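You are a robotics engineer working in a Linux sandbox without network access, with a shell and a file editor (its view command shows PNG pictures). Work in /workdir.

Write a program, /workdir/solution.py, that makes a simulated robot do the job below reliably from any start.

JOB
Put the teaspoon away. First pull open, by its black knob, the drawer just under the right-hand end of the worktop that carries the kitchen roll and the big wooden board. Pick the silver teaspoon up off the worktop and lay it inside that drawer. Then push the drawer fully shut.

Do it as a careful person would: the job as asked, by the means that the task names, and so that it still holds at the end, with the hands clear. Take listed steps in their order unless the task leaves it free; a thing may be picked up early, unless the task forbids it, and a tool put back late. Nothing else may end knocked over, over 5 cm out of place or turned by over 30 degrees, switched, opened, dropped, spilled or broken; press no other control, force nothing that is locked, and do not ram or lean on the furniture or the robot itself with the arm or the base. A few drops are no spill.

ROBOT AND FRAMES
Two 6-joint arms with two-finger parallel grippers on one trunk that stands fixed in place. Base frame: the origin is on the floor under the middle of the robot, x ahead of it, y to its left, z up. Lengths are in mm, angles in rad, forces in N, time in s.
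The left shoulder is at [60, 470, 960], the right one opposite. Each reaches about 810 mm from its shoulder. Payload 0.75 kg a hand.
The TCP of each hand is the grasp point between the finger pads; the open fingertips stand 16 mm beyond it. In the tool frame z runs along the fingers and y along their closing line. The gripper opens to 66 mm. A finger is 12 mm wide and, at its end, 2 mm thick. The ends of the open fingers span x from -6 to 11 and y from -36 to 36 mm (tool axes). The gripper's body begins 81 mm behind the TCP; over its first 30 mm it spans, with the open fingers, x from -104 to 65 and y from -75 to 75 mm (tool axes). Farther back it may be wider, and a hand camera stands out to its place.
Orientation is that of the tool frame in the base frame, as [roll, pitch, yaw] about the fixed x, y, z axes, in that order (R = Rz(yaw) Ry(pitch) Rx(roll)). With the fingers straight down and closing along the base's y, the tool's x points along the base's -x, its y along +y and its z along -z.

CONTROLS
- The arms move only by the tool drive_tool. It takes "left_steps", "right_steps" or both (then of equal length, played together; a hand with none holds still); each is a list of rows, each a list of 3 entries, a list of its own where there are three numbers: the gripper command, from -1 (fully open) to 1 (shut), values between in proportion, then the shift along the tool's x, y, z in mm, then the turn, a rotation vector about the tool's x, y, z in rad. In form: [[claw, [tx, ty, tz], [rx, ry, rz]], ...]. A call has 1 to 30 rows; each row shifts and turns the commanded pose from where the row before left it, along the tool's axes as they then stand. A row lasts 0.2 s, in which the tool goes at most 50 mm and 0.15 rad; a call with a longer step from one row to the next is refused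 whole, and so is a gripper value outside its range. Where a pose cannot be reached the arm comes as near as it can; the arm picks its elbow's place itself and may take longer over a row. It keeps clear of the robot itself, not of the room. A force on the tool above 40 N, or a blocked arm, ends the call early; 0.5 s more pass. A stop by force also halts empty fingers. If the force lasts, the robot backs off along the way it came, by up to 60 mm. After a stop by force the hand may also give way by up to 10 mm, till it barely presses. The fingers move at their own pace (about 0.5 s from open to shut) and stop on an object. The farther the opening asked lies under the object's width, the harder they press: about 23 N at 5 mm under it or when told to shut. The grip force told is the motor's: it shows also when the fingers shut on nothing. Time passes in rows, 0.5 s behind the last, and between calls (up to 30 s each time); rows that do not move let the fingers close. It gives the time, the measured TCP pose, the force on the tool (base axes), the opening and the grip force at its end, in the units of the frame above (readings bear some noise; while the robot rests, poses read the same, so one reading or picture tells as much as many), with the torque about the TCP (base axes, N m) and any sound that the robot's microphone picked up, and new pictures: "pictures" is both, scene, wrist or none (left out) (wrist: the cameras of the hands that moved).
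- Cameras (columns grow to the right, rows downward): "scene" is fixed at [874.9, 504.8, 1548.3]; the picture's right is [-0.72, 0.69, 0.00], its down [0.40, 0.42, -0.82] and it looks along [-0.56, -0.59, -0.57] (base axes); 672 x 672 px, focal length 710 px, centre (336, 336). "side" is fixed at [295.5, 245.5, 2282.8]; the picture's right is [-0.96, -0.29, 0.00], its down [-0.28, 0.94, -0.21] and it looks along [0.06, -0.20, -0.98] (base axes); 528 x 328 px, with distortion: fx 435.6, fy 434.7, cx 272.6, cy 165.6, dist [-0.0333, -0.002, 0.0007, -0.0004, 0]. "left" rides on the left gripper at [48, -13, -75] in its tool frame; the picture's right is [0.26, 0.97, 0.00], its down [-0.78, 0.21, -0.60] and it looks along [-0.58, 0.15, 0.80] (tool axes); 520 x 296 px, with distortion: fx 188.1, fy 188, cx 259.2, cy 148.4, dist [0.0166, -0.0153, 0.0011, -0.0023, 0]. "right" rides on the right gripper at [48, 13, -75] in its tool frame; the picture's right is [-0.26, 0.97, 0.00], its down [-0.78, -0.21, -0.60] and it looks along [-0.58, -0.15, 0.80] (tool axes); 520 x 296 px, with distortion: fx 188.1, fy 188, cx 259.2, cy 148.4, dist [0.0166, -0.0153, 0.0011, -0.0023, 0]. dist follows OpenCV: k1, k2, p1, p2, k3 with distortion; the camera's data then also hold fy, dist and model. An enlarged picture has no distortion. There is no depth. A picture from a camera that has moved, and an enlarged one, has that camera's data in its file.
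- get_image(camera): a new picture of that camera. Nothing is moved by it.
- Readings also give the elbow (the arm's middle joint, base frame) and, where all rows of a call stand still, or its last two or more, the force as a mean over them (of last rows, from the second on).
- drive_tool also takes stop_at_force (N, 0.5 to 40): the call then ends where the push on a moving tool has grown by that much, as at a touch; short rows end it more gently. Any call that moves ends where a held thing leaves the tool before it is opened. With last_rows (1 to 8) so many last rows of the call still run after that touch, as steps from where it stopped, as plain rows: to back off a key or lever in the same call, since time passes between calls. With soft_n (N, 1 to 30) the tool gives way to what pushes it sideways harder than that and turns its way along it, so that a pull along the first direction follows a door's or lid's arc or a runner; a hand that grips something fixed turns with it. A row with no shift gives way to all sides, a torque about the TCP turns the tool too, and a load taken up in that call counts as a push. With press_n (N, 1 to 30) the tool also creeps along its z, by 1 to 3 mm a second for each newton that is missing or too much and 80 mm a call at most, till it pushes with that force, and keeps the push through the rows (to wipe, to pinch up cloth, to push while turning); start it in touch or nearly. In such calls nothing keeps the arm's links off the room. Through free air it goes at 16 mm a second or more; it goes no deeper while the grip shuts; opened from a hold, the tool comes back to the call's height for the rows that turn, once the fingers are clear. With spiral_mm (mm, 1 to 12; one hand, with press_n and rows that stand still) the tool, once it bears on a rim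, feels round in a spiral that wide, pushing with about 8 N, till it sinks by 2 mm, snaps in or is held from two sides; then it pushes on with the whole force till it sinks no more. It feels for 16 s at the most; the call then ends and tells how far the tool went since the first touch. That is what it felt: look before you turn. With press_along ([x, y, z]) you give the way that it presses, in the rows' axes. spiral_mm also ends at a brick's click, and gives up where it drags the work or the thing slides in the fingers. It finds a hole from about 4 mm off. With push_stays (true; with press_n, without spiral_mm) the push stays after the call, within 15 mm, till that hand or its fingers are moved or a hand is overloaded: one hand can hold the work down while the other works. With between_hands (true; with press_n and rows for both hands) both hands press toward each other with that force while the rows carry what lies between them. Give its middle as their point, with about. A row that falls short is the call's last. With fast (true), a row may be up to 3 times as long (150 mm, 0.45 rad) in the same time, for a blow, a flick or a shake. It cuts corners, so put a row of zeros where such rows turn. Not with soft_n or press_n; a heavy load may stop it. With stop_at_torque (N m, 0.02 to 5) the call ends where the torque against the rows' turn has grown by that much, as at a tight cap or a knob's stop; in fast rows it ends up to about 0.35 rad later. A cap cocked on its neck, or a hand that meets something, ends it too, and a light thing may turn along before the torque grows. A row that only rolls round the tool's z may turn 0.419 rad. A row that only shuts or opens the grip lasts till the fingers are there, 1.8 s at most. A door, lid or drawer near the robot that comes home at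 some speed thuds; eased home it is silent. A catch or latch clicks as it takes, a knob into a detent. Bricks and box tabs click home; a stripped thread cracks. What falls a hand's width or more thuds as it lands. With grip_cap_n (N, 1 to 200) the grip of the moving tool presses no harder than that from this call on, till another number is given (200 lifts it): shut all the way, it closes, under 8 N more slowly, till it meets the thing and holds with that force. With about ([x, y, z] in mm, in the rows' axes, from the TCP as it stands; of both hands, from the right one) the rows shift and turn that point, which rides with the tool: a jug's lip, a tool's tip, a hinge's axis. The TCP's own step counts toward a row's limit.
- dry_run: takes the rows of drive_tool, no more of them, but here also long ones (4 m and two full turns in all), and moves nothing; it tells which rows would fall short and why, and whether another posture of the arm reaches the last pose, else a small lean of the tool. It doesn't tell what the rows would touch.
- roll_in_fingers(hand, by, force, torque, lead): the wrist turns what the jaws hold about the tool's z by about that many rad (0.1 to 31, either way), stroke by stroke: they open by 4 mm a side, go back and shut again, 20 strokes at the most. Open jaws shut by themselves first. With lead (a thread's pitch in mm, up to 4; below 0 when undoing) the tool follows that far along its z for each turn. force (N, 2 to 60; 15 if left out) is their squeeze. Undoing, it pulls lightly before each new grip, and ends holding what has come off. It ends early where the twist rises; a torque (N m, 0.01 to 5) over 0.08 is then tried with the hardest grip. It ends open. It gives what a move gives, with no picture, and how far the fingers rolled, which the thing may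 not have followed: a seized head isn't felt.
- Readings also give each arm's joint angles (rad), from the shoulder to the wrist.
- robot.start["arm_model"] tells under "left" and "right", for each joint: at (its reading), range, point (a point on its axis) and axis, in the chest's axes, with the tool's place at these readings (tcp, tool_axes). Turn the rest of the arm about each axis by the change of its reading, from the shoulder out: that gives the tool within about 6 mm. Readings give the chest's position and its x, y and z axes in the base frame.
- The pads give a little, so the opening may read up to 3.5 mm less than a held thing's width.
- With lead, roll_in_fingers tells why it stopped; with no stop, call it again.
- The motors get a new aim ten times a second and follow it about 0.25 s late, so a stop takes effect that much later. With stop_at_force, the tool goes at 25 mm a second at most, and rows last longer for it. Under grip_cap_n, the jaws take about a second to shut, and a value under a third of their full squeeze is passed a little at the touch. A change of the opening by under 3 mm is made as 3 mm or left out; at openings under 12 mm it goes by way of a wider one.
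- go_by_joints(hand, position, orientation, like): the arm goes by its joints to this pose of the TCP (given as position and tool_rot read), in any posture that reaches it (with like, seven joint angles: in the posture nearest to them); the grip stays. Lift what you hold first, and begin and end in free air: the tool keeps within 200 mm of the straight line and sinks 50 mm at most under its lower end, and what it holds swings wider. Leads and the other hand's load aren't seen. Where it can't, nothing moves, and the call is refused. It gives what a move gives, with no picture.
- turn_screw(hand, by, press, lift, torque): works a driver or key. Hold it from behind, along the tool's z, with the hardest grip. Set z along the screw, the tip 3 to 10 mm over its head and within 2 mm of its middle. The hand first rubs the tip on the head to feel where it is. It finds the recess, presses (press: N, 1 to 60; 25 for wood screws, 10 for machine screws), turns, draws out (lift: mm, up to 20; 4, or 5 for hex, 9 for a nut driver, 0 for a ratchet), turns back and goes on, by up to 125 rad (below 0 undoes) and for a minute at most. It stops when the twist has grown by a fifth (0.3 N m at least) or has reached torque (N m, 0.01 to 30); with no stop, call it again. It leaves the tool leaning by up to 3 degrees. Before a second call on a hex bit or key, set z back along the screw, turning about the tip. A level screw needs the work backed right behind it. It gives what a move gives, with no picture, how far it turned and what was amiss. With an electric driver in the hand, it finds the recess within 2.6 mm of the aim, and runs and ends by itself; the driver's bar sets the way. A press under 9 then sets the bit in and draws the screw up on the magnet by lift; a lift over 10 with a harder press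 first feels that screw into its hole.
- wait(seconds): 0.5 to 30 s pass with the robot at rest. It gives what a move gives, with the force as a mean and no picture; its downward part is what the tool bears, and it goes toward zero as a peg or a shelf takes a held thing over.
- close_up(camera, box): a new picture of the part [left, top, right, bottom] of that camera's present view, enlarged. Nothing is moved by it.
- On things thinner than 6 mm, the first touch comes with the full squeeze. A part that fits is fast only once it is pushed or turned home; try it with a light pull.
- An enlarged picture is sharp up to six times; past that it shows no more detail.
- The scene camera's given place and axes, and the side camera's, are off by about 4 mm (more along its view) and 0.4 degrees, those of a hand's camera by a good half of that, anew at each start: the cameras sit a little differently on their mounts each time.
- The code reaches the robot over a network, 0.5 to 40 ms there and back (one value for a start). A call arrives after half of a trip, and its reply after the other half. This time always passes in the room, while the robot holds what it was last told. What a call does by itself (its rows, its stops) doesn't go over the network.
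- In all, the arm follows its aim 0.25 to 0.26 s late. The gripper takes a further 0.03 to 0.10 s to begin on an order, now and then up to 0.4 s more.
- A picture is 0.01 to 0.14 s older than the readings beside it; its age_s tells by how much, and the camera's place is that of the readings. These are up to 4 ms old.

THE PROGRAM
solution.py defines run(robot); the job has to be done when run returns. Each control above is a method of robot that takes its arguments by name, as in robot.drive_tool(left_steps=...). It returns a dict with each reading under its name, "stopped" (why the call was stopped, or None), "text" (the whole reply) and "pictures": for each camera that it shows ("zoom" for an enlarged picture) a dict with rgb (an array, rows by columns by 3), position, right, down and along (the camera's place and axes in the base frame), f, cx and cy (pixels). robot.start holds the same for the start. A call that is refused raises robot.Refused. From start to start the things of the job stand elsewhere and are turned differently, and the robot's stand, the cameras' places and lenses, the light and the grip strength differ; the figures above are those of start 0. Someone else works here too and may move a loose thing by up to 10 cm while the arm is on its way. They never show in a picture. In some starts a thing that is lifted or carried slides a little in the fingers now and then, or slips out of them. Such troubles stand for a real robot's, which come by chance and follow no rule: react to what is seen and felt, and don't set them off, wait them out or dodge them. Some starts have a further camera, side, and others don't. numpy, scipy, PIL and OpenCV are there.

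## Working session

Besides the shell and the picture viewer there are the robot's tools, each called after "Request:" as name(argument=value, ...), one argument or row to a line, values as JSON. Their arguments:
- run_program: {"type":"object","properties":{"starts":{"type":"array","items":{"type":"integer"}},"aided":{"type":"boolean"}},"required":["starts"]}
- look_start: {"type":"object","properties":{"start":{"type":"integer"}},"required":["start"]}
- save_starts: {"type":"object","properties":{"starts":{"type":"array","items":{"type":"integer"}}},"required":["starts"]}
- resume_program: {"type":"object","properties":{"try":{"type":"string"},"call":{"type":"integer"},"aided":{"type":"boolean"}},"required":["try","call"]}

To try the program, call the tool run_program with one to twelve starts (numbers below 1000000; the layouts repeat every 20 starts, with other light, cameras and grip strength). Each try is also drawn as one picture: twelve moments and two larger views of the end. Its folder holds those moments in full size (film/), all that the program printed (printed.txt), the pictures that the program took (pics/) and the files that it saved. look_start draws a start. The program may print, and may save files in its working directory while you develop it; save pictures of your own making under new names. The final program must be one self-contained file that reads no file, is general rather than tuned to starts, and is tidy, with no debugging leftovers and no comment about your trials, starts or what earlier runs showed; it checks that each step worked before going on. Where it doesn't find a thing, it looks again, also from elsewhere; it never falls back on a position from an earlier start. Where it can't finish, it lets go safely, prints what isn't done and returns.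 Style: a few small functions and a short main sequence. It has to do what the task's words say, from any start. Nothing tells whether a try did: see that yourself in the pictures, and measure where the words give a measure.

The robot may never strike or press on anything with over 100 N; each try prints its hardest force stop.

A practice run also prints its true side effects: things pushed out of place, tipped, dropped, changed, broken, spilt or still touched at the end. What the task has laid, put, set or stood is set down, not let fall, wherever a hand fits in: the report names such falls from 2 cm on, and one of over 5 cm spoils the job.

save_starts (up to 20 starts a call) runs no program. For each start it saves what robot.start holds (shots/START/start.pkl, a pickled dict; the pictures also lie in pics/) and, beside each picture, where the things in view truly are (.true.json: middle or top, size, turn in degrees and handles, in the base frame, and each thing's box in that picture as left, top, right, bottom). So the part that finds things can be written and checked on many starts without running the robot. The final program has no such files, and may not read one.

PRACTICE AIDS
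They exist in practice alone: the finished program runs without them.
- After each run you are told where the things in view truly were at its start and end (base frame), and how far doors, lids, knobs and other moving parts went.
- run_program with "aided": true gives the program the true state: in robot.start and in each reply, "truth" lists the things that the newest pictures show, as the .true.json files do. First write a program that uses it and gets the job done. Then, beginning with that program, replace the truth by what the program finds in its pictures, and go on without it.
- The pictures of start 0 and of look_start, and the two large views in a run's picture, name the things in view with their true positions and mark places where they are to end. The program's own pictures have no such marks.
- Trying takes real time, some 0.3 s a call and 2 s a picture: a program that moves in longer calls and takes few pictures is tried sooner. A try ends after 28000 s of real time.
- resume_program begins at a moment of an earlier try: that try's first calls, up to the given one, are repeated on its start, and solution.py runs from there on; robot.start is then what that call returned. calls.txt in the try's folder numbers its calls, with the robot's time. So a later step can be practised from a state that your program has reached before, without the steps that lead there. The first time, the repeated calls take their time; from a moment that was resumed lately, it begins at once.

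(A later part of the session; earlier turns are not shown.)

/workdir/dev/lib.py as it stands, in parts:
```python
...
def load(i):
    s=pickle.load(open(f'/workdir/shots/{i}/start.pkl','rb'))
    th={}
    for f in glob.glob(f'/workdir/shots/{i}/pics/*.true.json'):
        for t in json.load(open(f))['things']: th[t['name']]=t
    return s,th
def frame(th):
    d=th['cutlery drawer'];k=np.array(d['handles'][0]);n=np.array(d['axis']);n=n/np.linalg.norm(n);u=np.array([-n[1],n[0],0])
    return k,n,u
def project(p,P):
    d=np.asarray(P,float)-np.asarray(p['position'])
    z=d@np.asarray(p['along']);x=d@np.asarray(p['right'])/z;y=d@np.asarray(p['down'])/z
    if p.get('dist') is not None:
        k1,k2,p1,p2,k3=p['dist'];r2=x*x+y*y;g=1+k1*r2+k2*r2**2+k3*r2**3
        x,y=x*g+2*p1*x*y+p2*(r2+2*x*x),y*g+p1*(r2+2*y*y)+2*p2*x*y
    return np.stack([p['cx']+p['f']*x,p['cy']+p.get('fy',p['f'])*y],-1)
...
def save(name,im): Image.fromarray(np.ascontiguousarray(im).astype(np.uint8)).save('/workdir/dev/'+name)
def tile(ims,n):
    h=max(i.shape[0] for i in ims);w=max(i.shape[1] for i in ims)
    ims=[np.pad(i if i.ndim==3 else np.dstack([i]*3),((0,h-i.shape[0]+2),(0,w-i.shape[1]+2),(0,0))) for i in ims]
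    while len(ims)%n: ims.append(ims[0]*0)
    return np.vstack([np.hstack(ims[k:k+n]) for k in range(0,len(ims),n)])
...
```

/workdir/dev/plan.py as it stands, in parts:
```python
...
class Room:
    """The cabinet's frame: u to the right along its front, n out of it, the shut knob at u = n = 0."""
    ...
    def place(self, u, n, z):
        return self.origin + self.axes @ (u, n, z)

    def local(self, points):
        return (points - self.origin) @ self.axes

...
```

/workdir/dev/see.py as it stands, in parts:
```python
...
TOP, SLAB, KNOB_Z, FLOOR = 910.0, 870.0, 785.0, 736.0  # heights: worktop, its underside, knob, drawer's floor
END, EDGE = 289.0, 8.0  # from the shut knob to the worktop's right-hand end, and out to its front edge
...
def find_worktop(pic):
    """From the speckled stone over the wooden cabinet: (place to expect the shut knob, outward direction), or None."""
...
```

```bash
cd /workdir/dev && cat act.py; cat dbg.py; cat build.py
```

```text
# ---------------------------------------------------------------- moving and looking

class Stuck(Exception):
    """A step cannot be finished; the hands are empty and clear when this is raised."""


class Arm:
    """One arm with its latest readings."""

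    def __init__(self, robot, hand):
        self.robot, self.hand, self.claw, self.has_spoon = robot, hand, -1.0, False
        self.note(robot.start)

    def note(self, reply):
        self.p = np.array(reply[self.hand + "_position"])
        self.R = Rotation.from_euler("xyz", reply[self.hand + "_tool_rot"]).as_matrix()
        self.width, self.stopped = reply[self.hand + "_grip_width"], reply.get("stopped")
        self.picture, self.clicked = reply.get("pictures", {}).get(self.hand), "click" in str(reply.get("heard"))
        self.has_spoon &= "left the tool" not in str(self.stopped)
        self.reply = reply  #D
        trace(self)  #D

    def play(self, poses, start=None, **options):
        """Go through poses, one row each."""
        rows = [[self.claw, ((p - last_p) @ last_R).tolist(), turn_between(last_R, R).tolist()]
                for (last_p, last_R), (p, R) in zip([start or (self.p, self.R)] + poses, poses)]
        self.note(self.robot.drive_tool(**{self.hand + "_steps": rows}, **options))

    def move(self, p, R=None, step=25, width=None, **options):
        """Go straight to a pose, by about step a row."""
        R = self.R if R is None else R
        self.claw = self.claw if width is None else 1 - width / 33
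        rows = max(1, np.linalg.norm(p - self.p) / step, np.linalg.norm(turn_between(self.R, R)) / 0.1)
        self.play(between((self.p, self.R), (p, R), min(30, int(np.ceil(rows)))), **options)

    def settle(self, p, R, width=None):
        """Go to a pose, then make up for what the joints' friction held back."""
        self.move(p, R, step=15, width=width)
        if not self.stopped and np.linalg.norm(p - self.p) > 3:
            self.move(p, R, step=8)

    def grip(self, width):
        self.move(self.p, width=width)

    def press(self, way, force, rows):
        """Creep along a way, for so many rows, until the tool bears on something with this force."""
        self.play([(self.p, self.R)] * rows, press_n=force, press_along=(way @ self.R).tolist())

    def touch_down(self, level):
        """Sink until the tool bears lightly on something; True if that is at about this height."""
        last = np.inf
        while last - self.p[2] > 3 and self.p[2] > level - 20:
            last = self.p[2]
            self.press(-UP, 3, int(np.clip((last - level) / 2, 6, 30)))
        return abs(self.p[2] - level) < 15

    def by_joints(self, p, R, retries=2):
        """Go by the joints; where no way is found, go a little of it straight and ask again."""
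        try:
            self.note(self.robot.go_by_joints(hand=self.hand, position=p.tolist(),
                                              orientation=Rotation.from_matrix(R).as_euler("xyz").tolist(),
                                              like=np.insert(joints(self.hand, p, R)[0], 2, 0).tolist()))
        except self.robot.Refused:
            say('REFUSED', retries, joints(self.hand, p, R)[0])  #D
            if not retries:
                raise
            self.move(*between((self.p, self.R), (p, R), 5)[0])
            self.by_joints(p, R, retries - 1)

    def swing(self, p, R):
        """Go through free air; a wide turn is made with the arm folded."""
        now, then = (joints(self.hand, *pose)[0][0] for pose in ((self.p, self.R), (p, R)))
        if abs(then - now) > 1.2:
            self.by_joints(*folded(self.hand, (now + then) / 2))
        self.by_joints(p, R)

    def rise(self):
        self.move(*raised(self.hand, self.p, self.R))

    def park(self, waist=-0.8):
        self.swing(*folded(self.hand, waist))


def view(robot, camera, pic, middle, half):
    """An enlarged picture of what lies within half of middle, from the camera that took pic; None if out of view."""
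    centre, radius = project(pic, middle), half * pic["f"] / np.linalg.norm(middle - pic["position"])
    low, high = np.clip([centre - radius, centre + radius], 0, pic["rgb"].shape[1::-1])
    if not (high - low > 30).all():
        return None
    keep(camera, zoomed := robot.close_up(camera=camera, box=[int(edge) for edge in (*low, *high)])["pictures"]["zoom"]); return zoomed  #D
    return robot.close_up(camera=camera, box=[int(edge) for edge in (*low, *high)])["pictures"]["zoom"]


def scene_view(robot, middle, half):
    return view(robot, "scene", robot.start["pictures"]["scene"], middle, half)


def see_knob(robot, room, guess, reach):
    """The knob's place as the scene camera sees it, or None."""
    pic = scene_view(robot, guess, 110)
    score, place = find_knob(pic, guess, room.n, reach) if pic else (0, None)
    say('scene knob %.2f' % score, pic and room.local(at_height(pic, place, KNOB_Z)).round(1))  #D
    return at_height(pic, place, KNOB_Z) if score > 0.25 else None


def survey(robot, arms):
    """With the arms out of the cameras' way, find the worktop and the knob under its right-hand end."""
    for arm in arms.values():
        arm.rise()
    for waist in (-0.8, 0.0, -1.3):
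        for arm in arms.values():
            arm.park(waist)
        for camera in [name for name in ("scene", "side") if name in robot.start["pictures"]]:
            pic = robot.get_image(camera=camera)["pictures"][camera]
            keep(camera, pic)  #D
            found = find_worktop(pic)
            knob = see_knob(robot, Room(*found), found[0], 14) if found else None
            if knob is not None:
                room = Room(knob, found[1])
                room.beaker = find_beaker(pic, room)
                NOTE['room'] = room  #D
                return room
    raise Stuck("I cannot find the drawer")


# ---------------------------------------------------------------- the drawer

def measure_opening(robot, room):
    """Update the opening from the knob's place along its track; True if the knob was seen."""
    for opening in sorted([room.opening, *range(0, 321, 40)], key=lambda opening: abs(opening - room.opening)):
        knob = see_knob(robot, room, room.place(0, opening, KNOB_Z), 25)
        if knob is not None and abs(room.local(knob)[0]) < 10:
            room.opening = room.local(knob)[1]
            return True
    return False


def strokes(room, goal, contact):
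    """Plans for one stroke after another; a hand that got nowhere gives way to the other."""
    hands = list(SIDE)
    for _ in range(6):
        plan = plan_stroke(room, goal, contact, hands) or plan_stroke(room, goal, contact, SIDE)
        if not plan:
            return
        say('stroke', NOTE['stroke'])  #D
        opening = room.opening
        yield plan
        hands = [hand for hand in SIDE if hand != plan[0] or abs(room.opening - opening) > FREE]


def come_before(arm, p, R, width):
    before, above = way_in(arm.hand, p, R)
    arm.swing(above, R)
    arm.move(before, R, width=width)
    arm.move(before, R, pictures="wrist")


def back_away(arm):
    (before, above), R = way_in(arm.hand, arm.p, arm.R), arm.R
    arm.move(before, R, step=15)
    arm.move(above, R)
    arm.park()


def look_at_knob(arm, room, guess, reach):
    """The knob's place as the hand camera sees it, or None."""
    keep(arm.hand, arm.picture)  #D
    for reach, step in ((reach, 6), (6, 2)):
        depths = np.arange(-reach, reach + 1, step)
        score, guess = find_knob(arm.picture, guess, room.n, reach, depths, np.linspace(-0.11, 0.11, 5))
    say('hand knob %.2f' % score, room.local(guess).round(1), 'tool', ((guess - arm.p) @ arm.R).round(1))  #D
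    return guess if score > 0.28 else None


def holds_knob(arm):
    return 20 < arm.width < 34


def take_knob(arm, room, R):
    """Home in on the knob with the hand camera, touch the drawer's front and close; True if the knob is held."""
    knob, sightings = room.place(0, room.opening, KNOB_Z), 0
    for _ in range(8):
        seen = look_at_knob(arm, room, knob, 18 if sightings else 54)
        if seen is None:
            arm.move(arm.p + R @ (10, 0, -20), R, step=8, pictures="wrist")
            continue
        knob, sightings = seen, sightings + 1
        grasp = around_knob(room, knob, R)
        if (np.abs((grasp - arm.p) @ room.axes) < (2.5, 22, 3)).all() or sightings == 5:
            break
        arm.move(grasp + (30 if sightings == 1 else 16) * room.n, R, step=8, pictures="wrist")
    if seen is None:
        return False
    arm.press(-room.n, 5, int(np.clip((arm.p - grasp) @ room.n / 2.5 + 3, 4, 16)))
    arm.grip(0)
    say('held', arm.width, 'tool', ((knob - arm.p) @ arm.R).round(1))  #D
    return holds_knob(arm)


def tug(arm, room, strength):
    """Lean back from the held knob; if the catch still holds, flick the wrist and draw the arm in."""
    base, p, R = shoulder(arm.hand), arm.p, arm.R
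    knob, out = p + R @ FINGERTIP - FRONT * room.n, outward(arm.hand, p)
    sideways = np.cross(out, room.n)[2]

    def pose(waist, wrist, draw):
        swing, flick = turned(waist * sideways * UP), turned(-wrist * abs(sideways) * R[:, 1])
        return base + swing @ (knob + flick @ (p - knob) - draw * out - base), swing @ flick @ R

    def gained():
        return (arm.p - p) @ room.n

    within_limit = [w for w in np.arange(-0.2, 0, 0.01) if joints(arm.hand, *pose(0, w, 0))[0][1] < HIGH[1] - 0.015]
    lean = [pose(0.085 * min(1, row / 3), min(within_limit, default=0) * row / 5, 0) for row in range(1, 6)]
    arm.play(lean)
    say('lean %.2f' % min(within_limit, default=0), gained().round(1))  #D
    if not arm.stopped and gained() < FREE:
        arm.play([pose(0.1, 0, 0), pose(0.12, 0.2, strength - 20 * out @ room.n)], start=lean[-1], fast=True)
        say('tug', strength, gained().round(1))  #D
    if arm.stopped and holds_knob(arm) and gained() > 6:
        arm.move(arm.p + 49 * room.n, step=50)
        say('follow', gained().round(1))  #D


def pull(arm, room, R, goal):
    """Take the knob and draw it out to the goal; where the catch holds, take it anew and tug harder."""
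    for strength in (12, 18, 24, 24):
        if not take_knob(arm, room, R):
            return
        shut = arm.p - room.opening * room.n
        if room.opening < FREE:
            tug(arm, room, strength)
        if holds_knob(arm) and (arm.p - shut) @ room.n > FREE:
            for _ in range(3):
                arm.move(arm.p + (goal - (arm.p - shut) @ room.n) * room.n, R, step=12, soft_n=8)
                room.opening = (arm.p - shut) @ room.n
                say('pull', room.opening.round(1))  #D
                if not (arm.stopped and holds_knob(arm)):
                    break
            return
        arm.grip(54)
        arm.move(shut + (room.opening + 35) * room.n, R, step=12, pictures="wrist")


def open_drawer(robot, arms, room):
    goal = widest_opening(room)
    for hand, R, reach in strokes(room, goal, on_knob):
        arm = arms[hand]
        come_before(arm, on_knob(room, hand, room.opening, R), R, 54)
        pull(arm, room, R, reach)
        arm.grip(54)
        back_away(arm)
        measure_opening(robot, room)
        if room.opening > min(goal - 15, 255):
            return
    if room.opening < 215:
        raise Stuck("the drawer did not open far enough")


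def push_home(arm, room, R):
    """Ease the drawer in until its catch clicks."""
    for force in (15, 15, 22, 28):
        if not arm.clicked:
            arm.move(arm.p - 40 * room.n, R, step=1, stop_at_force=force)
            say('home', force, arm.clicked)  #D


def shut_drawer(robot, arms, room):
    for hand, R, reach in strokes(room, 0, on_panel):
        arm = arms[hand]
        come_before(arm, on_panel(room, hand, room.opening, R), R, 0)
        arm.move(on_panel(room, hand, room.opening + 25, R), R, step=12)
        arm.move(on_panel(room, hand, max(reach, 30), R), R, step=12)
        if reach == 0:
            push_home(arm, room, R)
        room.opening = reach
        back_away(arm)
        if measure_opening(robot, room) and room.opening < 1.5:
            return
    raise Stuck("I cannot see the drawer fully shut")


# ---------------------------------------------------------------- the spoon

def see_spoon(robot, arms, room, camera):
    """The spoon's middle and yaw on the worktop as this camera sees it, or None."""
    if camera in arms:
        arms[camera].swing(*lookout(camera, room.place(60, -130, TOP)))
    pic = robot.get_image(camera=camera)["pictures"][camera]
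    keep(camera, pic)  #D
    best = NO_MATCH
    for u, n in ((-20, -90), (180, -90), (-20, -280), (180, -280)):
        zoomed = best[0] < 0.65 and view(robot, camera, pic, room.place(u, n, TOP), 190)
        if zoomed:
            best = best_of([best, find_spoon(zoomed, room.place(u, n, TOP), 145, allowed=room.on_stone)])
    if camera in arms:
        arms[camera].park()
    else:
        room.beaker = find_beaker(pic, room)
    say(camera, 'spoon %.2f' % best[0], best[0] and room.local(best[1]).round()[:2], best[0] and np.degrees(best[2]).round())  #D
    return best[1:] if best[0] > 0.38 else None


def look_at_spoon(arm, middle, yaw, reach):
    """The spoon's middle and yaw from the hand camera, or None if it is not about there."""
    pic = view(arm.robot, arm.hand, arm.picture, middle, 110)
    score, *found = find_spoon(pic, middle, reach, yaw + np.radians(range(-12, 13, 2))) if pic else NO_MATCH
    say('hand spoon %.2f' % score, score and (found[0] - middle).round(1), score and np.degrees(found[1] - yaw).round(), 'tool', score and ((found[0] - arm.p) @ arm.R).round(1))  #D
    return found if score > 0.36 else None


def spoon_has_come(robot, room, before):
    """Whether a spoon now lies in the drawer that was not there in the picture before."""
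    now = scene_view(robot, room.gap_middle(), 250)
    if not (now and before):
        return False

    def is_new(points):
        return room.in_gap(points) & (sample(now, points, changes(before, now))[0] > 0)

    match = find_spoon(now, room.gap_middle(), 220, allowed=is_new); say('drawer spoon %.2f' % match[0], match[0] and room.local(match[1]).round()[:2], match[0] and np.degrees(match[2]).round()); return match[0] > 0.3  #D
    return find_spoon(now, room.gap_middle(), 220, allowed=is_new)[0] > 0.3


def carry(arm, way):
    """Take the spoon through these poses; False as soon as the robot tells that it has left the fingers.

    The opening does not show this: held by its flat sides, the handle can read as nothing.
    """
    for pose in way:
        if arm.has_spoon:
            arm.settle(*pose)
    return arm.has_spoon


def pick_spoon(arm, middle, yaw, R, along):
    """Home in on the handle, touch down around it, close and lift; True if the spoon is held."""
    def hover(back):
        return on_handle(middle, yaw, along) - R @ (SPOON_IN_HAND + (0, 0, back))

    whole_view = 25 * unit(R[:, 0] * (1, 1, 0))
    arm.swing(*raised(arm.hand, hover(130), R))
    arm.move(hover(90), R, width=66)
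    for back, reach in ((75, 45), (45, 18)):
        arm.move(hover(back) + whole_view, R, step=12, pictures="wrist")
        found = look_at_spoon(arm, middle, yaw, reach)
        if not found:
            return False
        middle, yaw = found
    arm.settle(hover(0) + 22 * UP, R, width=32)
    if not arm.touch_down(hover(0)[2]):
        return False
    say('down', ((on_handle(middle, yaw, along) - arm.p) @ arm.R).round(1))  #D
    arm.move(arm.p + R[:, 2] * 13 * abs(R[2, 1]), width=0)  # the lower finger of a tilted hand stays on the stone
    arm.grip(0)
    arm.has_spoon = arm.width > 0.7
    return carry(arm, [(arm.p + 30 * UP, R)])


def lay_spoon(arm, room, direction):
    """Bring the held spoon to rest on the drawer's floor, or else back where it was."""
    start = arm.p, arm.R
    *way, (rest, R) = plan_laying(room, arm.hand, start, direction)
    say('lay', NOTE['lay'])  #D
    carry(arm, way)
    for shift in np.outer((0, 20, -20), room.n):
        if not carry(arm, [(way[-1][0] + shift, R), (rest + shift + 25 * UP, R)]) or arm.touch_down(rest[2]):
            say('touch', ((arm.p - rest) @ room.axes).round(1))  #D
            return
    if carry(arm, way[::-1] + [start]):
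        arm.touch_down(start[0][2] - 30)


def let_go(arm):
    """Open the fingers, rise clear of drawer and worktop, and park."""
    arm.grip(max(30, arm.width))
    arm.move(np.r_[arm.p[:2], max(arm.p[2] + 40, TOP + 70)], step=10)
    arm.rise()
    arm.park()


def stow_spoon(robot, arms, room):
    nearer = min(SIDE, key=lambda hand: np.linalg.norm(room.place(60, -130, TOP) - shoulder(hand)))
    before, trouble = scene_view(robot, room.gap_middle(), 250), "I cannot find the spoon"
    cameras = ("scene", "scene", nearer, "side", "scene", nearer, "scene")
    cameras = CAMS or cameras  #D
    for camera in cameras:
        found = camera in robot.start["pictures"] and see_spoon(robot, arms, room, camera)
        plan = found and plan_grasp(room, *found)
        if not plan:
            trouble = "the spoon is out of reach" if found else trouble
            continue
        say('grasp', NOTE['grasp'])  #D
        hand, R, along, direction = plan
        if pick_spoon(arms[hand], *found, R, along):
            lay_spoon(arms[hand], room, direction)
        trouble = None if room.in_gap(arms[hand].p) else "I could not bring the spoon into the drawer"
        let_go(arms[hand])
        if spoon_has_come(robot, room, before):
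            return
    if trouble:
        raise Stuck(trouble)
    print("The spoon left the fingers over the drawer and is not on the worktop, but I cannot see it in the drawer.")


def run(robot):
    arms = {hand: Arm(robot, hand) for hand in SIDE}
    to_do = ["opening the drawer", "laying the spoon in the drawer", "shutting the drawer"]
    try:
        room = survey(robot, arms)
        for step in (open_drawer, stow_spoon, shut_drawer):
            step(robot, arms, room)
            to_do.pop(0)
    except (Stuck, robot.Refused) as reason:
        print(f"Not done: {', '.join(to_do)} ({reason}).")
    finally:  #D
        finish()  #D
CAMS = None  #D
import pickle
LOG = []
TRACE = []
np.set_printoptions(precision=2, suppress=True, linewidth=200)
def keep(cam, pic):
    LOG.append(dict(cam=cam, pic=pic, at=len(TRACE)))
def say(*a):
    line = ' '.join(str(x) for x in a)
    TRACE.append('## ' + line)
def trace(arm):
    r = arm.reply; h = arm.hand; room = NOTE.get('room')
    tr = ' '.join('%s' % (t['now'] if 'drawer' in t['name'] else (room.local(np.array(t['centre'])).round() if room else '', t['yaw'], t['tilt'])) if 'drawer' in t['name'] else 'spoon %s %s %s' % (room.local(np.array(t['centre'])).round() if room else '', t['yaw'], t['tilt']) for t in r.get('truth') or [] if t['name'] in ('cutlery drawer', 'teaspoon'))
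    F = np.array(r[h + '_contact_force'])
    TRACE.append('%5.1f %s %s F%s w%.1f g%.0f q%s %s %s | %s' % (r['time_s'], h[0], (room.local(arm.p) if room else arm.p).round(), (F @ room.axes if room else F).round(), arm.width, r[h + '_grasp_force'], np.array(r[h + '_joint angles'])[[0, 1, 3, 4, 5, 6]], r.get('heard', ''), ('STOP ' + r['stopped'][:110]) if r.get('stopped') else '', tr))
def finish():
    open('trace.txt', 'w').write('\n'.join(TRACE) + '\n')
    pickle.dump(LOG, open('log.pkl', 'wb'))
import sys,re
see=open('see.py').read();plan=open('plan.py').read();act=open('act.py').read()
plan=plan.replace('import numpy as np\n','').replace('from see import *\n','')
s=see+plan+act
if 'final' in sys.argv: s=''.join(l for l in s.splitlines(True) if not l.rstrip().endswith('#D'))
else: s+='\n\n'+open('dbg.py').read()
open('../solution.py','w').write(s)
```

```bash
cd /workdir/dev && cp see.py plan.py act.py v2/ 2>/dev/null; mkdir -p v3 && cp see.py plan.py act.py v3/ && python3 build.py && cat lib.py s.sh sm.py tr.sh v.py t31.py t30.py; ls /workdir /workdir/shots | head -100; nproc
```

```text
import pickle,json,glob,numpy as np,cv2
from PIL import Image
np.set_printoptions(precision=2,suppress=True,linewidth=200)
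def load(i):
    s=pickle.load(open(f'/workdir/shots/{i}/start.pkl','rb'))
    th={}
    for f in glob.glob(f'/workdir/shots/{i}/pics/*.true.json'):
        for t in json.load(open(f))['things']: th[t['name']]=t
    return s,th
def frame(th):
    d=th['cutlery drawer'];k=np.array(d['handles'][0]);n=np.array(d['axis']);n=n/np.linalg.norm(n);u=np.array([-n[1],n[0],0])
    return k,n,u
def project(p,P):
    d=np.asarray(P,float)-np.asarray(p['position'])
    z=d@np.asarray(p['along']);x=d@np.asarray(p['right'])/z;y=d@np.asarray(p['down'])/z
    if p.get('dist') is not None:
        k1,k2,p1,p2,k3=p['dist'];r2=x*x+y*y;g=1+k1*r2+k2*r2**2+k3*r2**3
        x,y=x*g+2*p1*x*y+p2*(r2+2*x*x),y*g+p1*(r2+2*y*y)+2*p2*x*y
    return np.stack([p['cx']+p['f']*x,p['cy']+p.get('fy',p['f'])*y],-1)
def ray(p,uv):
    uv=np.asarray(uv,float)
    K=np.array([[p['f'],0,p['cx']],[0,p.get('fy',p['f']),p['cy']],[0,0,1]])
    xy=cv2.undistortPoints(uv.reshape(-1,1,2),K,np.asarray(p.get('dist',np.zeros(5)),float)).reshape(uv.shape)
    d=xy[...,:1]*np.asarray(p['right'])+xy[...,1:]*np.asarray(p['down'])+np.asarray(p['along'])
    return d/np.linalg.norm(d,axis=-1,keepdims=True)
def tri(ps,uvs):
    A=np.zeros((3,3));b=np.zeros(3)
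    for p,uv in zip(ps,uvs):
        d=ray(p,uv);M=np.eye(3)-np.outer(d,d);A+=M;b+=M@np.asarray(p['position'])
    return np.linalg.solve(A,b)
def ortho(p,o,a,b,ra,rb,step=1.):
    A,B=np.meshgrid(np.arange(ra[0],ra[1],step),np.arange(rb[0],rb[1],step))
    uv=project(p,o+A[...,None]*a+B[...,None]*b).astype(np.float32)
    return cv2.remap(p['rgb'],uv[...,0]-.5,uv[...,1]-.5,cv2.INTER_LINEAR)
def save(name,im): Image.fromarray(np.ascontiguousarray(im).astype(np.uint8)).save('/workdir/dev/'+name)
def tile(ims,n):
    h=max(i.shape[0] for i in ims);w=max(i.shape[1] for i in ims)
    ims=[np.pad(i if i.ndim==3 else np.dstack([i]*3),((0,h-i.shape[0]+2),(0,w-i.shape[1]+2),(0,0))) for i in ims]
    while len(ims)%n: ims.append(ims[0]*0)
    return np.vstack([np.hstack(ims[k:k+n]) for k in range(0,len(ims),n)])
def grid(im,ra,rb,step,g=50):
    im=im.copy()
    for a in range(int(np.ceil(ra[0]/g))*g,ra[1],g):
        for b in range(int(np.ceil(rb[0]/g))*g,rb[1],g):
            cv2.drawMarker(im,(int((a-ra[0])/step),int((b-rb[0])/step)),(0,255,0) if (a or b) else (255,0,255),cv2.MARKER_CROSS,5)
        if a%100==0: cv2.putText(im,str(a),(int((a-ra[0])/step)-12,12),0,.4,(255,255,0))
    for b in range(int(np.ceil(rb[0]/100))*100,rb[1],100): cv2.putText(im,str(b),(0,int((b-rb[0])/step)+4),0,.4,(255,255,0))
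    return im
def logs():
    out={}
    for f in sorted(glob.glob('/workdir/runs/02[123]_start*/log.pkl')):
        out[int(f.split('start')[1].split('/')[0])]=pickle.load(open(f,'rb'))
    return dict(sorted(out.items()))
python3 /workdir/dev/sm.py $1 | sed -E 's/(sk 0\.[01][0-9] \[[^|]*\| ){2,}/sk-- | /g; s/ slack /s/g; s/grasp right along/gr/; s/ \| h / h/; s/ in / i/; s/ turned / t/; s/ spoon / /g; s/\] F\[[^]]*\]/]/g; s/ \| /|/g' | cut -c1-${2:-1000} | grep .
import sys,glob,re
for d in sorted(glob.glob('/workdir/runs/%s*'%sys.argv[1]),key=lambda d:int(d.split('start')[1])):
    L=open(d+'/trace.txt').read().splitlines();out=[];last=''
    for l in L:
        if not l.startswith('##'):
            last=l
            if 'STOP' in l and 'changed by' not in l: out.append('!'+re.sub(r'.*hand\): ','',l.split('STOP')[1])[:60].replace('the force on the tool passed its limit at','F').split('(')[0].split('|')[0].strip())
            continue
        l=re.sub(r'\s+',' ',l[3:]).replace('[ ','[').replace('. ',' ').replace('.]',']')
        tail=last.split('|')[-1].split()
        if l.startswith('hand knob'): 
            if out and out[-1].startswith('hk'): out[-1]+=' '+l.split()[2][2:]
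            else: out.append('hk '+l.split()[2][2:])
        elif l.startswith('held'): out.append('w'+l.split()[1]+l.split('tool')[1])
        elif l.startswith(('lean','tug','follow','pull','home')): out.append(l+'/'+(tail[0] if tail else ''))
        elif l.startswith('scene knob'): out.append('sk '+' '.join(l.split()[2:5])+'/'+(tail[0] if tail else ''))
        elif l.startswith('hand spoon'): out.append('hs '+l[11:].split('tool')[0])
        elif l.startswith(('down','touch')): out.append(l+' '+re.sub(r'\s+',' ',re.search(r'F\[.*?\] w\S+',last).group(0)+' '+' '.join(tail[2:])))
        else: out.append(l.replace('lean,aside,skew,tilt,pitch ','').replace('stroke ',''))
    print(d.split('/')[-1],' | '.join(out).replace('. ',' '),'\n')
#!/bin/bash
# usage: tr.sh RUN FROMTIME TOTIME
f=$(ls -d /workdir/runs/$1*/ | head -1)trace.txt
awk -v a=${2:-0} -v b=${3:-9999} '/^##/{if(t>=a&&t<=b)print;next}{t=$1;if(t>=a&&t<=b)print}' $f | sed -E 's/stopped in row ([0-9]+) \((left|right) hand\)://; s/\(the readings.*\|/|/; s/ +/ /g; s/\. / /g; s/\.\]/]/g; s/\[ /[/g' | cut -c1-${4:-200}
import sys
from lib import *
L=pickle.load(open(sorted(glob.glob('/workdir/runs/%s*/log.pkl'%sys.argv[1]),key=len)[0],'rb'))
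if len(sys.argv)==2: print([(i,l['cam'],l['at']) for i,l in enumerate(L)])
else:
    ims=[L[int(i)]['pic']['rgb'] for i in sys.argv[2].split(',')]
    w=int(sys.argv[3]) if len(sys.argv)>3 else 520
    ims=[cv2.resize(i,(w,int(w*i.shape[0]/i.shape[1])),interpolation=cv2.INTER_AREA) for i in ims]
    save('a.png',tile(ims,min(len(ims),max(1,1100//w))))
from lib import *
from plan import *
import re, see
from multiprocessing import Pool
def one(d):
    out=[]
    try: L=pickle.load(open(d+'/log.pkl','rb')); T=open(d+'/trace.txt').read().split('\n')
    except Exception: return out
    room=None
    for i,l in enumerate(L):
        if l['cam'] not in('scene','side'): continue
        pic=l['pic']
        if room is None and l['cam'] in ('scene','side') and i+1<len(L) and pic['f']<1200:
            found=find_worktop(pic); continue
        nxt=L[i+1]['at'] if i+1<len(L) else -1
        k=l['at']
        if k>=len(T) or not T[k].startswith('## scene knob') or pic['f']<1200 or nxt==k: continue
        n=found[1]
        c=np.array(pic['rgb'].shape[1::-1])/2
        ray=pic['along']+np.array(pic['right'])*(c[0]-pic['cx'])/pic['f']+np.array(pic['down'])*(c[1]-pic['cy'])/pic['f']
        guess=at_height(pic,pic['position']+ray,KNOB_Z)
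        op=[float(m.group(1)) for t in T[:k] for m in [re.search(r'\| (-?\d+\.\d) ',t)] if m][-1]
        res=[]
        for depths in ((0,),(0,0.01)):
            s,pl=find_knob(pic,guess,n,25,depths); res.append((s,at_height(pic,pl,KNOB_Z)))
        if room is None and res[0][0]>0.25: room=Room(res[0][1],n)
        r=room or Room(found[0],n)
        out.append((d.split('/')[-1],i,op,[(s,r.local(p)[:2]-(0,op)) for s,p in res], r.local(guess)[1]-op))
    return out
ds=sorted(glob.glob('/workdir/runs/03[1-6]*')+glob.glob('/workdir/runs/04[5-8]*'))
R=[x for o in Pool(8).map(one,ds) for x in o]
pickle.dump(R,open('sk.pkl','wb'))
for m in (0,1):
    pos=[(r[3][m][0],np.abs(r[3][m][1]).max(),r[0],r[1]) for r in R if abs(r[4])<22]
    neg=[(r[3][m][0],r[0],r[1]) for r in R if np.abs(r[3][m][1]).max()>12]
    print(m,len(pos),'low pos',[(round(float(s),2),int(e),d[4:],i) for s,e,d,i in sorted(pos)[:14]])
    print('  err',np.percentile([e for s,e,*_ in pos if s>0.25],[50,90,99]).round(1),'high neg',[(round(float(s),2),d[4:],i) for s,d,i in sorted(neg)[::-1][:10]])
from lib import *
from plan import *
for run in ['035_start16','036_start0','036_start3']:
    L=pickle.load(open('/workdir/runs/%s/log.pkl'%run,'rb'))
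    found=find_worktop(L[0]['pic']); pic=L[1]['pic']
    s,place=find_knob(pic,found[0],found[1],14)
    room=Room(at_height(pic,place,KNOB_Z),found[1]); room.opening={'035_start16':238,'036_start0':277,'036_start3':283}[run]
    pairs=[(i,j) for i in range(len(L)) for j in range(i+1,len(L)) if L[i]['cam']==L[j]['cam']=='scene' and i>3 and L[i]['pic']['f']==L[j]['pic']['f'] and L[i]['pic']['cx']==L[j]['pic']['cx'] and np.allclose(L[i]['pic']['along'],L[j]['pic']['along'])]
    for i,j in pairs:
        for tag,b,n in (('pos',L[i]['pic'],L[j]['pic']),('rev',L[j]['pic'],L[i]['pic']),('shift',{**L[i]['pic'],'rgb':np.roll(L[i]['pic']['rgb'],3,0)},L[i]['pic'])):
            ch=changes(b,n)
            m=find_spoon(n,room.gap_middle(),220,allowed=lambda P: room.in_gap(P)&(sample(n,P,ch)[0]>0))
            print(run,i,j,tag,'%.2f'%m[0],m[0] and room.local(m[1]).round()[:2],ch.mean().round(3))
/workdir:
dev
m_scene0.png
m_scene12.png
m_scene18.png
m_scene6.png
m_side.png
pics
runs
shots
solution.py
start0

/workdir/shots:
0
1
10
11
12
13
14
15
16
17
18
19
2
20
21
22
23
24
25
26
27
28
29
3
30
31
32
33
34
35
36
37
38
39
4
5
6
7
8
9
2
```

```bash
cd /workdir/dev && cat > t32.py <<'E'
from lib import *
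for i in range(40):
    s,th=load(i);k,n,u=frame(th)
    p=s['pictures']['scene']
    sp=np.array(th['teaspoon']['centre']) if 'teaspoon' in th else None
    print(i,np.round(p['position']),round(p['f']),p['rgb'].shape[:2],'side' in s['pictures'] and np.round(s['pictures']['side']['position']),'knob',k.round(),'n',np.degrees(np.arctan2(-n[1],-n[0])).round(),'spoon',sp is not None and (np.c_[u,n][:].T@(sp-k)).round(),sp is not None and th['teaspoon']['yaw'])
E
python3 t32.py; cat t28.py | head -60
```

```text
0 [ 875.  505. 1548.] 710 (672, 672) [ 296.  246. 2283.] knob [ 593. -119.  785.] n -45.0 spoon [ 32. -39.] 12.0
1 [ 673.  452. 1714.] 663 (672, 672) [ 450.  176. 2312.] knob [ 593. -119.  785.] n -45.0 spoon [ -0. -58.] -109.0
2 [ 667.  783. 2144.] 923 (672, 672) [ 419.   36. 2127.] knob [ 628. -366.  785.] n -45.0 spoon [  52. -113.] 118.0
3 [ 135.  649. 1599.] 722 (672, 672) [ 421.  150. 1978.] knob [557. -13. 785.] n -45.0 spoon [  81. -182.] -14.0
4 [ 444. -827. 1591.] 923 (672, 672) [ -24.  -39. 2266.] knob [553.  35. 785.] n -0.0 spoon [ -67. -253.] -113.0
5 [ 712.  407. 1755.] 636 (672, 672) [   4. -117. 1952.] knob [557. -83. 785.] n -45.0 spoon [  46. -124.] -77.0
6 [ 335.  664. 1550.] 752 (672, 672) [  84.  -10. 1957.] knob [557. -83. 785.] n -45.0 spoon [-29. -42.] 160.0
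7 [1136.  501. 1583.] 868 (672, 672) [ 240. -107. 2002.] knob [ 628. -225.  785.] n -45.0 spoon [-22. -50.] 170.0
8 [ 796.  830. 2051.] 923 (672, 672) [ 393.   97. 2037.] knob [557. -83. 785.] n -45.0 spoon [122. -81.] 114.0
9 [ 233.  661. 1483.] 802 (672, 672) [ 337. -162. 2018.] knob [628. -83. 785.] n -45.0 spoon [  4. -30.] -140.0
10 [ 496.  691. 2040.] 916 (672, 672) [-117.  -77. 2278.] knob [557. -83. 785.] n -45.0 spoon [ 68. -62.] -75.0
11 [ 745.  579. 1528.] 708 (672, 672) [ 324.   74. 1975.] knob [ 593. -119.  785.] n -45.0 spoon [ 98. -74.] -165.0
12 [ 601.  775. 1623.] 719 (672, 672) [ 498.  159. 2037.] knob [ 522. -119.  785.] n -45.0 spoon [  -7. -134.] -39.0
13 [ 581.  761. 1662.] 706 (672, 672) [  33. -134. 2322.] knob [557. -83. 785.] n -45.0 spoon [  45. -218.] -90.0
14 [ 815.  489. 1833.] 713 (672, 672) [ 454.   11. 2058.] knob [ 557. -154.  785.] n -45.0 spoon [  10. -154.] -102.0
15 [ 726.  654. 1974.] 923 (672, 672) [ 404. -100. 2018.] knob [ 557. -154.  785.] n -45.0 spoon [-21. -64.] 139.0
16 [ 383.  616. 1591.] 774 (672, 672) [  14.  -26. 2324.] knob [ 522. -119.  785.] n -45.0 spoon [ 40. -66.] -80.0
17 [ 909.  487. 1557.] 581 (672, 672) [ 307.  172. 1952.] knob [557. -83. 785.] n -45.0 spoon [  23. -185.] -31.0
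18 [ 588.  705. 1718.] 707 (672, 672) [ 847.  391. 2327.] knob [ 557. -225.  785.] n -45.0 spoon [ 161. -219.] 37.0
19 [ 373.  790. 1957.] 918 (672, 672) [ 452.    0. 2004.] knob [557. -83. 785.] n -45.0 spoon [-30. -28.] 28.0
20 [ 507.  747. 1634.] 824 (672, 672) [ 173.  310. 2291.] knob [ 593. -119.  785.] n -45.0 spoon [ 32. -39.] 12.0
21 [ 398.  796. 1546.] 856 (672, 672) [ 456.   14. 2048.] knob [ 593. -119.  785.] n -45.0 spoon [ -0. -58.] -109.0
22 [ 763.  606. 1815.] 719 (672, 672) [ 424.  -49. 2148.] knob [ 628. -366.  785.] n -45.0 spoon [  52. -113.] 118.0
23 [ 740.  701. 2022.] 846 (672, 672) [ 280.  150. 1973.] knob [557. -13. 785.] n -45.0 spoon [  81. -182.] -14.0
24 [ 232. -723. 1652.] 693 (672, 672) [ 138.   33. 1957.] knob [553.  35. 785.] n -0.0 spoon [ -67. -253.] -113.0
25 [ 639.  639. 1533.] 623 (672, 672) [ 238.  251. 2291.] knob [557. -83. 785.] n -45.0 spoon [  46. -124.] -77.0
26 [ 309.  646. 1572.] 762 (672, 672) [ -13. -329. 1936.] knob [557. -83. 785.] n -45.0 spoon [-28. -42.] 160.0
27 [ 616.  357. 1742.] 676 (672, 672) [ 178. -359. 2003.] knob [ 628. -225.  785.] n -45.0 spoon [-22. -50.] 170.0
28 [ 751.  614. 1513.] 721 (672, 672) [ 291.  207. 2312.] knob [557. -83. 785.] n -45.0 spoon [122. -81.] 114.0
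29 [ 456. 1025. 1843.] 923 (672, 672) [ 244. -198. 1988.] knob [628. -83. 785.] n -45.0 spoon [  4. -30.] -140.0
30 [ 574.  694. 2028.] 923 (672, 672) [ -62.  -61. 2296.] knob [557. -83. 785.] n -45.0 spoon [ 68. -62.] -75.0
31 [ 692.  718. 1638.] 852 (672, 672) [ 325.   62. 2018.] knob [ 593. -119.  785.] n -45.0 spoon [ 98. -74.] -165.0
32 [ 117.  762. 1935.] 923 (672, 672) [ 162. -168. 2011.] knob [ 522. -119.  785.] n -45.0 spoon [  -7. -134.] -39.0
33 [ 884.  635. 1707.] 677 (672, 672) [ 403.  238. 2006.] knob [557. -83. 785.] n -45.0 spoon [  45. -218.] -90.0
34 [ 931.  600. 1663.] 725 (672, 672) [ 402.  424. 2295.] knob [ 557. -154.  785.] n -45.0 spoon [  10. -154.] -102.0
35 [ 891.  565. 1722.] 822 (672, 672) [ 118.   18. 1973.] knob [ 557. -154.  785.] n -45.0 spoon [-21. -64.] 139.0
36 [ 753.  499. 1855.] 808 (672, 672) [ 377.  331. 2347.] knob [ 522. -119.  785.] n -45.0 spoon [ 40. -66.] -80.0
37 [ 837.  775. 2085.] 909 (672, 672) [ 515.  244. 2010.] knob [557. -83. 785.] n -45.0 spoon [  23. -185.] -31.0
38 [ 300.  557. 1845.] 877 (672, 672) [ 294. -124. 2093.] knob [ 557. -225.  785.] n -45.0 spoon [ 161. -218.] 37.0
39 [ 337.  572. 1676.] 720 (672, 672) [  36. -282. 2324.] knob [557. -83. 785.] n -45.0 spoon [-30. -28.] 28.0
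from lib import *
import lib,re,sys
from plan import *
def find2(pic, middle, reach, turns, allowed, mode):
    step = 1.5
    span = np.arange(-reach - 100, reach + 100, step)
    grid = lattice(middle, heading(0), heading(np.pi / 2), span, span)
    crisp, seen = sample(pic, grid, crispness(pic))
    inside = (np.linalg.norm((grid - middle)[..., :2], axis=-1) < reach)&seen
    if allowed: inside &= allowed(grid)
    if not inside.any(): return 0,middle,0
    busy=crisp
    if mode:
        light=blur(np.log(sample(pic,grid)[0]+15),1.5);off=light-np.median(light[inside],0)
        odd=np.abs(off.mean(-1))/0.6+np.abs(off[...,0]-off[...,2])/0.35
        busy=np.maximum(crisp,(odd-0.6).clip(0,1)*mode)
    crisp,busy=crisp*seen,busy*seen
    matches=[]
    for yaw in turns:
        axes = np.array([heading(yaw), heading(yaw + np.pi / 2), UP]);scores=[]
        for part in spoon_parts():
            m=[]
            for image, points in zip((crisp,busy), part):
                kernel = np.zeros((141, 141), np.float32)
                flat = at_height(pic, middle + points @ axes, middle[2]) - middle
                cols, rows = (flat[:, :2] / step + 70).round().astype(int).clip(0, 140).T
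                np.add.at(kernel, (rows, cols), 1 / len(points))
                m.append(cv2.filter2D(image.astype(np.float32), -1, kernel, borderType=cv2.BORDER_CONSTANT))
            scores.append((m[0]-m[1]).clip(0))
        score = np.sqrt(scores[0] * scores[1]) * inside
        at = np.unravel_index(score.argmax(), score.shape);matches.append((score[at], grid[at], yaw))
    return best_of(matches)
if __name__=='__main__':
  turns=np.radians(np.arange(0,360,6))
  for d in sorted(glob.glob('/workdir/runs/03[1-4]*')):
    i=int(d.split('start')[1]);s,th=load(i%20);k,n,u=lib.frame(th);room=Room(k,n)
    T=open(d+'/trace.txt').read().splitlines();L=pickle.load(open(d+'/log.pkl','rb'))
    ats=[a for a,t in enumerate(T) if re.match(r'## (scene|side|right) spoon',t)]
    for a in (ats if i==18 else ats[:1]):
        pics=[e for e in L if e['at']==a and e['pic'].get('dist') is None and (e['cam']!='scene' or e['pic']['f']>900)]
        pre=[x for x in T[:a] if not x.startswith('##')][-1];m=re.search(r'spoon \[(.*?)\]',pre);sp=room.place(*[float(x) for x in m.group(1).split()]) if m else np.array(th['teaspoon']['centre'])
        out=[]
        for mode in (0,1):
            pos=neg=(0,room.origin)
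            for e,(uu,nn) in zip(pics,((-20, -90), (180, -90), (-20, -280), (180, -280))):
                c=room.place(uu,nn,TOP)
                if np.linalg.norm(c-sp)<170: pos=best_of([pos,find2(e['pic'],c,145,turns,lambda g:np.linalg.norm(g-sp,axis=-1)<30,mode)])
                neg=best_of([neg,find2(e['pic'],c,145,turns,lambda g:room.on_stone(g)&(np.linalg.norm(g-sp,axis=-1)>110),mode)])
            out.append('%.2f %.2f %s'%(pos[0],neg[0],room.local(neg[1])[:2].round()))
        print(d[14:],pics[0]['cam'],len(pics),*out,sep=' | ',flush=True)
```

Request:
save_starts(
  starts=[500,501,502,503,505,506,507,508,509,510,511,512,513,514,515,516,517,518,519,523],
)

```text
shots/500: start.pkl, pics/000_scene.true.json, pics/000_right.true.json, pics/000_left.true.json, pics/000_side.true.json
shots/501: start.pkl, pics/000_scene.true.json, pics/000_right.true.json, pics/000_left.true.json, pics/000_side.true.json
shots/502: start.pkl, pics/000_scene.true.json, pics/000_right.true.json, pics/000_left.true.json, pics/000_side.true.json
shots/503: start.pkl, pics/000_scene.true.json, pics/000_right.true.json, pics/000_left.true.json, pics/000_side.true.json
shots/505: start.pkl, pics/000_scene.true.json, pics/000_right.true.json, pics/000_left.true.json, pics/000_side.true.json
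shots/506: start.pkl, pics/000_scene.true.json, pics/000_right.true.json, pics/000_left.true.json, pics/000_side.true.json
shots/507: start.pkl, pics/000_scene.true.json, pics/000_right.true.json, pics/000_left.true.json, pics/000_side.true.json
shots/508: start.pkl, pics/000_scene.true.json, pics/000_right.true.json, pics/000_left.true.json, pics/000_side.true.json
shots/509: start.pkl, pics/000_scene.true.json, pics/000_right.true.json, pics/000_left.true.json, pics/000_side.true.json
shots/510: start.pkl, pics/000_scene.true.json, pics/000_right.true.json, pics/000_left.true.json, pics/000_side.true.json
shots/511: start.pkl, pics/000_scene.true.json, pics/000_right.true.json, pics/000_left.true.json, pics/000_side.true.json
shots/512: start.pkl, pics/000_scene.true.json, pics/000_right.true.json, pics/000_left.true.json, pics/000_side.true.json
shots/513: start.pkl, pics/000_scene.true.json, pics/000_right.true.json, pics/000_left.true.json, pics/000_side.true.json
shots/514: start.pkl, pics/000_scene.true.json, pics/000_right.true.json, pics/000_left.true.json, pics/000_side.true.json
shots/515: start.pkl, pics/000_scene.true.json, pics/000_right.true.json, pics/000_left.true.json, pics/000_side.true.json
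shots/516: start.pkl, pics/000_scene.true.json, pics/000_right.true.json, pics/000_left.true.json, pics/000_side.true.json
shots/517: start.pkl, pics/000_scene.true.json, pics/000_right.true.json, pics/000_left.true.json, pics/000_side.true.json
shots/518: start.pkl, pics/000_scene.true.json, pics/000_right.true.json, pics/000_left.true.json, pics/000_side.true.json
shots/519: start.pkl, pics/000_scene.true.json, pics/000_right.true.json, pics/000_left.true.json, pics/000_side.true.json
shots/523: start.pkl, pics/000_scene.true.json, pics/000_right.true.json, pics/000_left.true.json, pics/000_side.true.json
```

Request:
save_starts(
  starts=[900000,900001,900002,900003,900005,900006,900007,900008,900009,900010,900011,900012,900013,900014,900015,900016,900017,900018,900019,900023],
)

```text
shots/900000: start.pkl, pics/000_scene.true.json, pics/000_right.true.json, pics/000_left.true.json, pics/000_side.true.json
shots/900001: start.pkl, pics/000_scene.true.json, pics/000_right.true.json, pics/000_left.true.json, pics/000_side.true.json
shots/900002: start.pkl, pics/000_scene.true.json, pics/000_right.true.json, pics/000_left.true.json, pics/000_side.true.json
shots/900003: start.pkl, pics/000_scene.true.json, pics/000_right.true.json, pics/000_left.true.json, pics/000_side.true.json
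shots/900005: start.pkl, pics/000_scene.true.json, pics/000_right.true.json, pics/000_left.true.json, pics/000_side.true.json
shots/900006: start.pkl, pics/000_scene.true.json, pics/000_right.true.json, pics/000_left.true.json, pics/000_side.true.json
shots/900007: start.pkl, pics/000_scene.true.json, pics/000_right.true.json, pics/000_left.true.json, pics/000_side.true.json
shots/900008: start.pkl, pics/000_scene.true.json, pics/000_right.true.json, pics/000_left.true.json, pics/000_side.true.json
shots/900009: start.pkl, pics/000_scene.true.json, pics/000_right.true.json, pics/000_left.true.json, pics/000_side.true.json
shots/900010: start.pkl, pics/000_scene.true.json, pics/000_right.true.json, pics/000_left.true.json, pics/000_side.true.json
shots/900011: start.pkl, pics/000_scene.true.json, pics/000_right.true.json, pics/000_left.true.json, pics/000_side.true.json
shots/900012: start.pkl, pics/000_scene.true.json, pics/000_right.true.json, pics/000_left.true.json, pics/000_side.true.json
shots/900013: start.pkl, pics/000_scene.true.json, pics/000_right.true.json, pics/000_left.true.json, pics/000_side.true.json
shots/900014: start.pkl, pics/000_scene.true.json, pics/000_right.true.json, pics/000_left.true.json, pics/000_side.true.json
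shots/900015: start.pkl, pics/000_scene.true.json, pics/000_right.true.json, pics/000_left.true.json, pics/000_side.true.json
shots/900016: start.pkl, pics/000_scene.true.json, pics/000_right.true.json, pics/000_left.true.json, pics/000_side.true.json
shots/900017: start.pkl, pics/000_scene.true.json, pics/000_right.true.json, pics/000_left.true.json, pics/000_side.true.json
shots/900018: start.pkl, pics/000_scene.true.json, pics/000_right.true.json, pics/000_left.true.json, pics/000_side.true.json
shots/900019: start.pkl, pics/000_scene.true.json, pics/000_right.true.json, pics/000_left.true.json, pics/000_side.true.json
shots/900023: start.pkl, pics/000_scene.true.json, pics/000_right.true.json, pics/000_left.true.json, pics/000_side.true.json
```

```bash
cd /workdir/dev && cat > t32.py <<'E'
from lib import *
import lib,os
from plan import *
for i in sorted(int(x) for x in os.listdir('../shots')):
    if i<40: continue
    s,th=load(i);k,n,u=lib.frame(th)
    p=s['pictures']['scene']
    r=Room(k,n)
    out=[]
    for c in ('scene','side'):
        f=find_worktop(s['pictures'][c])
        out.append('%s %.1f'%(r.local(f[0])[:2].round(),np.degrees(np.cross(f[1],n)[2])) if f else 'None')
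    px=project(p,[r.place(0,0,KNOB_Z),r.place(0,285,KNOB_Z),r.place(END,0,TOP)]).round()
    print(i,np.round(p['position']),round(p['f']),*out,px.ravel())
E
python3 t32.py | sed -E 's/\. / /g; s/ +/ /g'
```

```text
500 [ 638 600 2069.] 923 [-6 -6.] -0.0 [-6 -5.] -0.1 [173 398 344 457 241 212.]
501 [ 920 478 1542.] 708 [ 0 10.] 0.4 [-4 0.] 0.2 [181 524 391 519 199 329.]
502 [ 729 501 1917.] 921 [6 4.] 0.0 [-4 -2.] 0.0 [164 442 340 499 239 260.]
503 [ 902 452 1656.] 623 [-5 -4.] 0.0 [-7 1.] 0.0 [260 509 436 499 259 332.]
505 [ 333 686 1514.] 725 [-1 -4.] 0.2 [-2 -6.] -0.0 [151 432 293 541 290 279.]
506 [ 378 799 1943.] 923 [-1 1.] 0.0 [-5 -4.] -0.2 [267 439 390 562 405 299.]
507 [ 889 579 1672.] 828 [ 9 -5.] 0.0 [-2 0.] 0.2 [155 456 352 481 203 270.]
508 [ 549 506 1726.] 727 [ 3 -1.] -0.0 [-10 -2.] 0.0 [149 450 334 507 218 255.]
509 [ 333 414 1795.] 679 [-2 -1.] -0.5 [-5 4.] -0.3 [236 411 322 556 383 295.]
510 [ 465 533 1711.] 717 [-2 4.] 0.5 [ 1 -2.] 0.0 [158 427 325 510 254 247.]
511 [ 667 485 1682.] 705 [-3 3.] -0.3 [-5 4.] -0.4 [154 466 344 502 207 271.]
512 [ 374 637 1564.] 825 [ 47 -10.] -0.4 [ 1 -0.] -0.3 [255 423 411 560 414 261.]
513 [ 388 581 1661.] 714 [ 2 -5.] -0.0 [-2 2.] -0.0 [279 425 403 560 424 287.]
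514 [ 793 688 1652.] 724 [ 6 -4.] -0.3 [-3 11.] 0.4 [205 447 374 481 260 291.]
515 [ 655 427 1717.] 674 [-1 -1.] 0.0 [-6 -2.] -0.2 [184 422 361 454 227 238.]
516 [ 809 684 1673.] 824 [3 1.] 0.0 [-10 -2.] -0.0 [167 471 363 494 213 287.]
517 [ 636 539 1664.] 565 [17 -7.] -0.3 [-6 -2.] -0.2 [234 421 381 469 292 274.]
518 [ 918 618 1732.] 763 [15 -5.] 0.0 [ 2 -2.] -0.3 [212 467 381 486 248 309.]
519 [ 141 350 1826.] 711 [ -3 -12.] 0.2 [ -0 -11.] 0.0 [276 275 305 437 455 205.]
523 [ 627 692 1543.] 597 [-21 -4.] -0.3 [ 9 -0.] -0.5 [206 446 367 498 277 294.]
900000 [ 902 700 1606.] 840 [ 4 -1.] 0.4 [-9 4.] 0.0 [156 475 361 496 203 288.]
900001 [ 784 629 2003.] 923 [-6 3.] 0.0 [-2 2.] 0.1 [177 433 359 468 222 241.]
900002 [-466 -819 1900.] 826 [-11 -13.] 0.1 [-4 3.] -0.5 [482 430 335 447 544 501.]
900003 [ 220 738 1498.] 757 [170 -9.] -0.5 [-6 -2.] 0.0 [153 430 270 561 316 284.]
900005 [ 869 590 2017.] 895 [ -0 -10.] 0.0 [-2 3.] 0.2 [211 460 392 473 232 271.]
900006 [ 255 413 1806.] 634 [-9 -1.] 0.0 [-8 1.] 0.0 [218 402 305 530 348 286.]
900007 [ 195 346 1730.] 664 [-20 18.] 0.0 [-4 -1.] -0.5 [217 340 277 477 367 239.]
900008 [ 758 521 1631.] 726 [ 1 -5.] -0.1 [-2 -3.] -0.1 [160 497 366 510 193 295.]
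900009 [ 297 989 1644.] 923 [-2 -8.] -0.6 [2 1.] 0.0 [172 413 289 516 319 278.]
900010 [ 690 551 1629.] 681 [ 2 -9.] 0.0 [-4 -2.] 0.1 [172 464 360 495 222 279.]
900011 [ 594 624 1760.] 854 [3 4.] 0.0 [-6 -1.] 0.0 [128 455 318 524 217 258.]
900012 [ 758 665 1713.] 712 [-4 5.] 0.4 [-3 1.] 0.0 [217 433 382 466 266 275.]
900013 [ 773 519 1834.] 655 [-4 -6.] 0.0 [-8 0.] -0.3 [246 441 401 466 279 282.]
900014 [ 463 894 1992.] 923 [ 6 -11.] -0.2 [-2 -4.] 0.0 [283 403 405 500 399 271.]
900015 [ 958 576 1937.] 923 [-2 5.] 0.0 [-3 -2.] 0.0 [187 530 379 532 202 336.]
900016 [ 411 879 1822.] 923 [-10 3.] 0.4 [-10 3.] -0.5 [251 443 390 547 378 298.]
900017 [ 621 630 1558.] 567 [10 -9.] 0.0 [ 0 -2.] 0.0 [221 430 370 482 290 289.]
900018 [ 508 796 2089.] 923 [12 -8.] 0.0 [31 -0.] -0.1 [200 429 333 507 294 284.]
900019 [ 315 965 1735.] 923 [ 5 -11.] -0.1 [-3 -3.] -0.4 [182 437 310 538 318 295.]
900023 [-380 940 2178.] 923 [ -5 -26.] -0.3 [-1 7.] -0.3 [282 368 290 478 423 315.]
```

```bash
cd /workdir/dev && python3 -c "
from lib import *
save('a.png',tile([cv2.resize(load(i)[0]['pictures']['scene']['rgb'],(540,540),interpolation=cv2.INTER_AREA) for i in (900002,900023,900003,512)],2))"
```

```text
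(no output)
```

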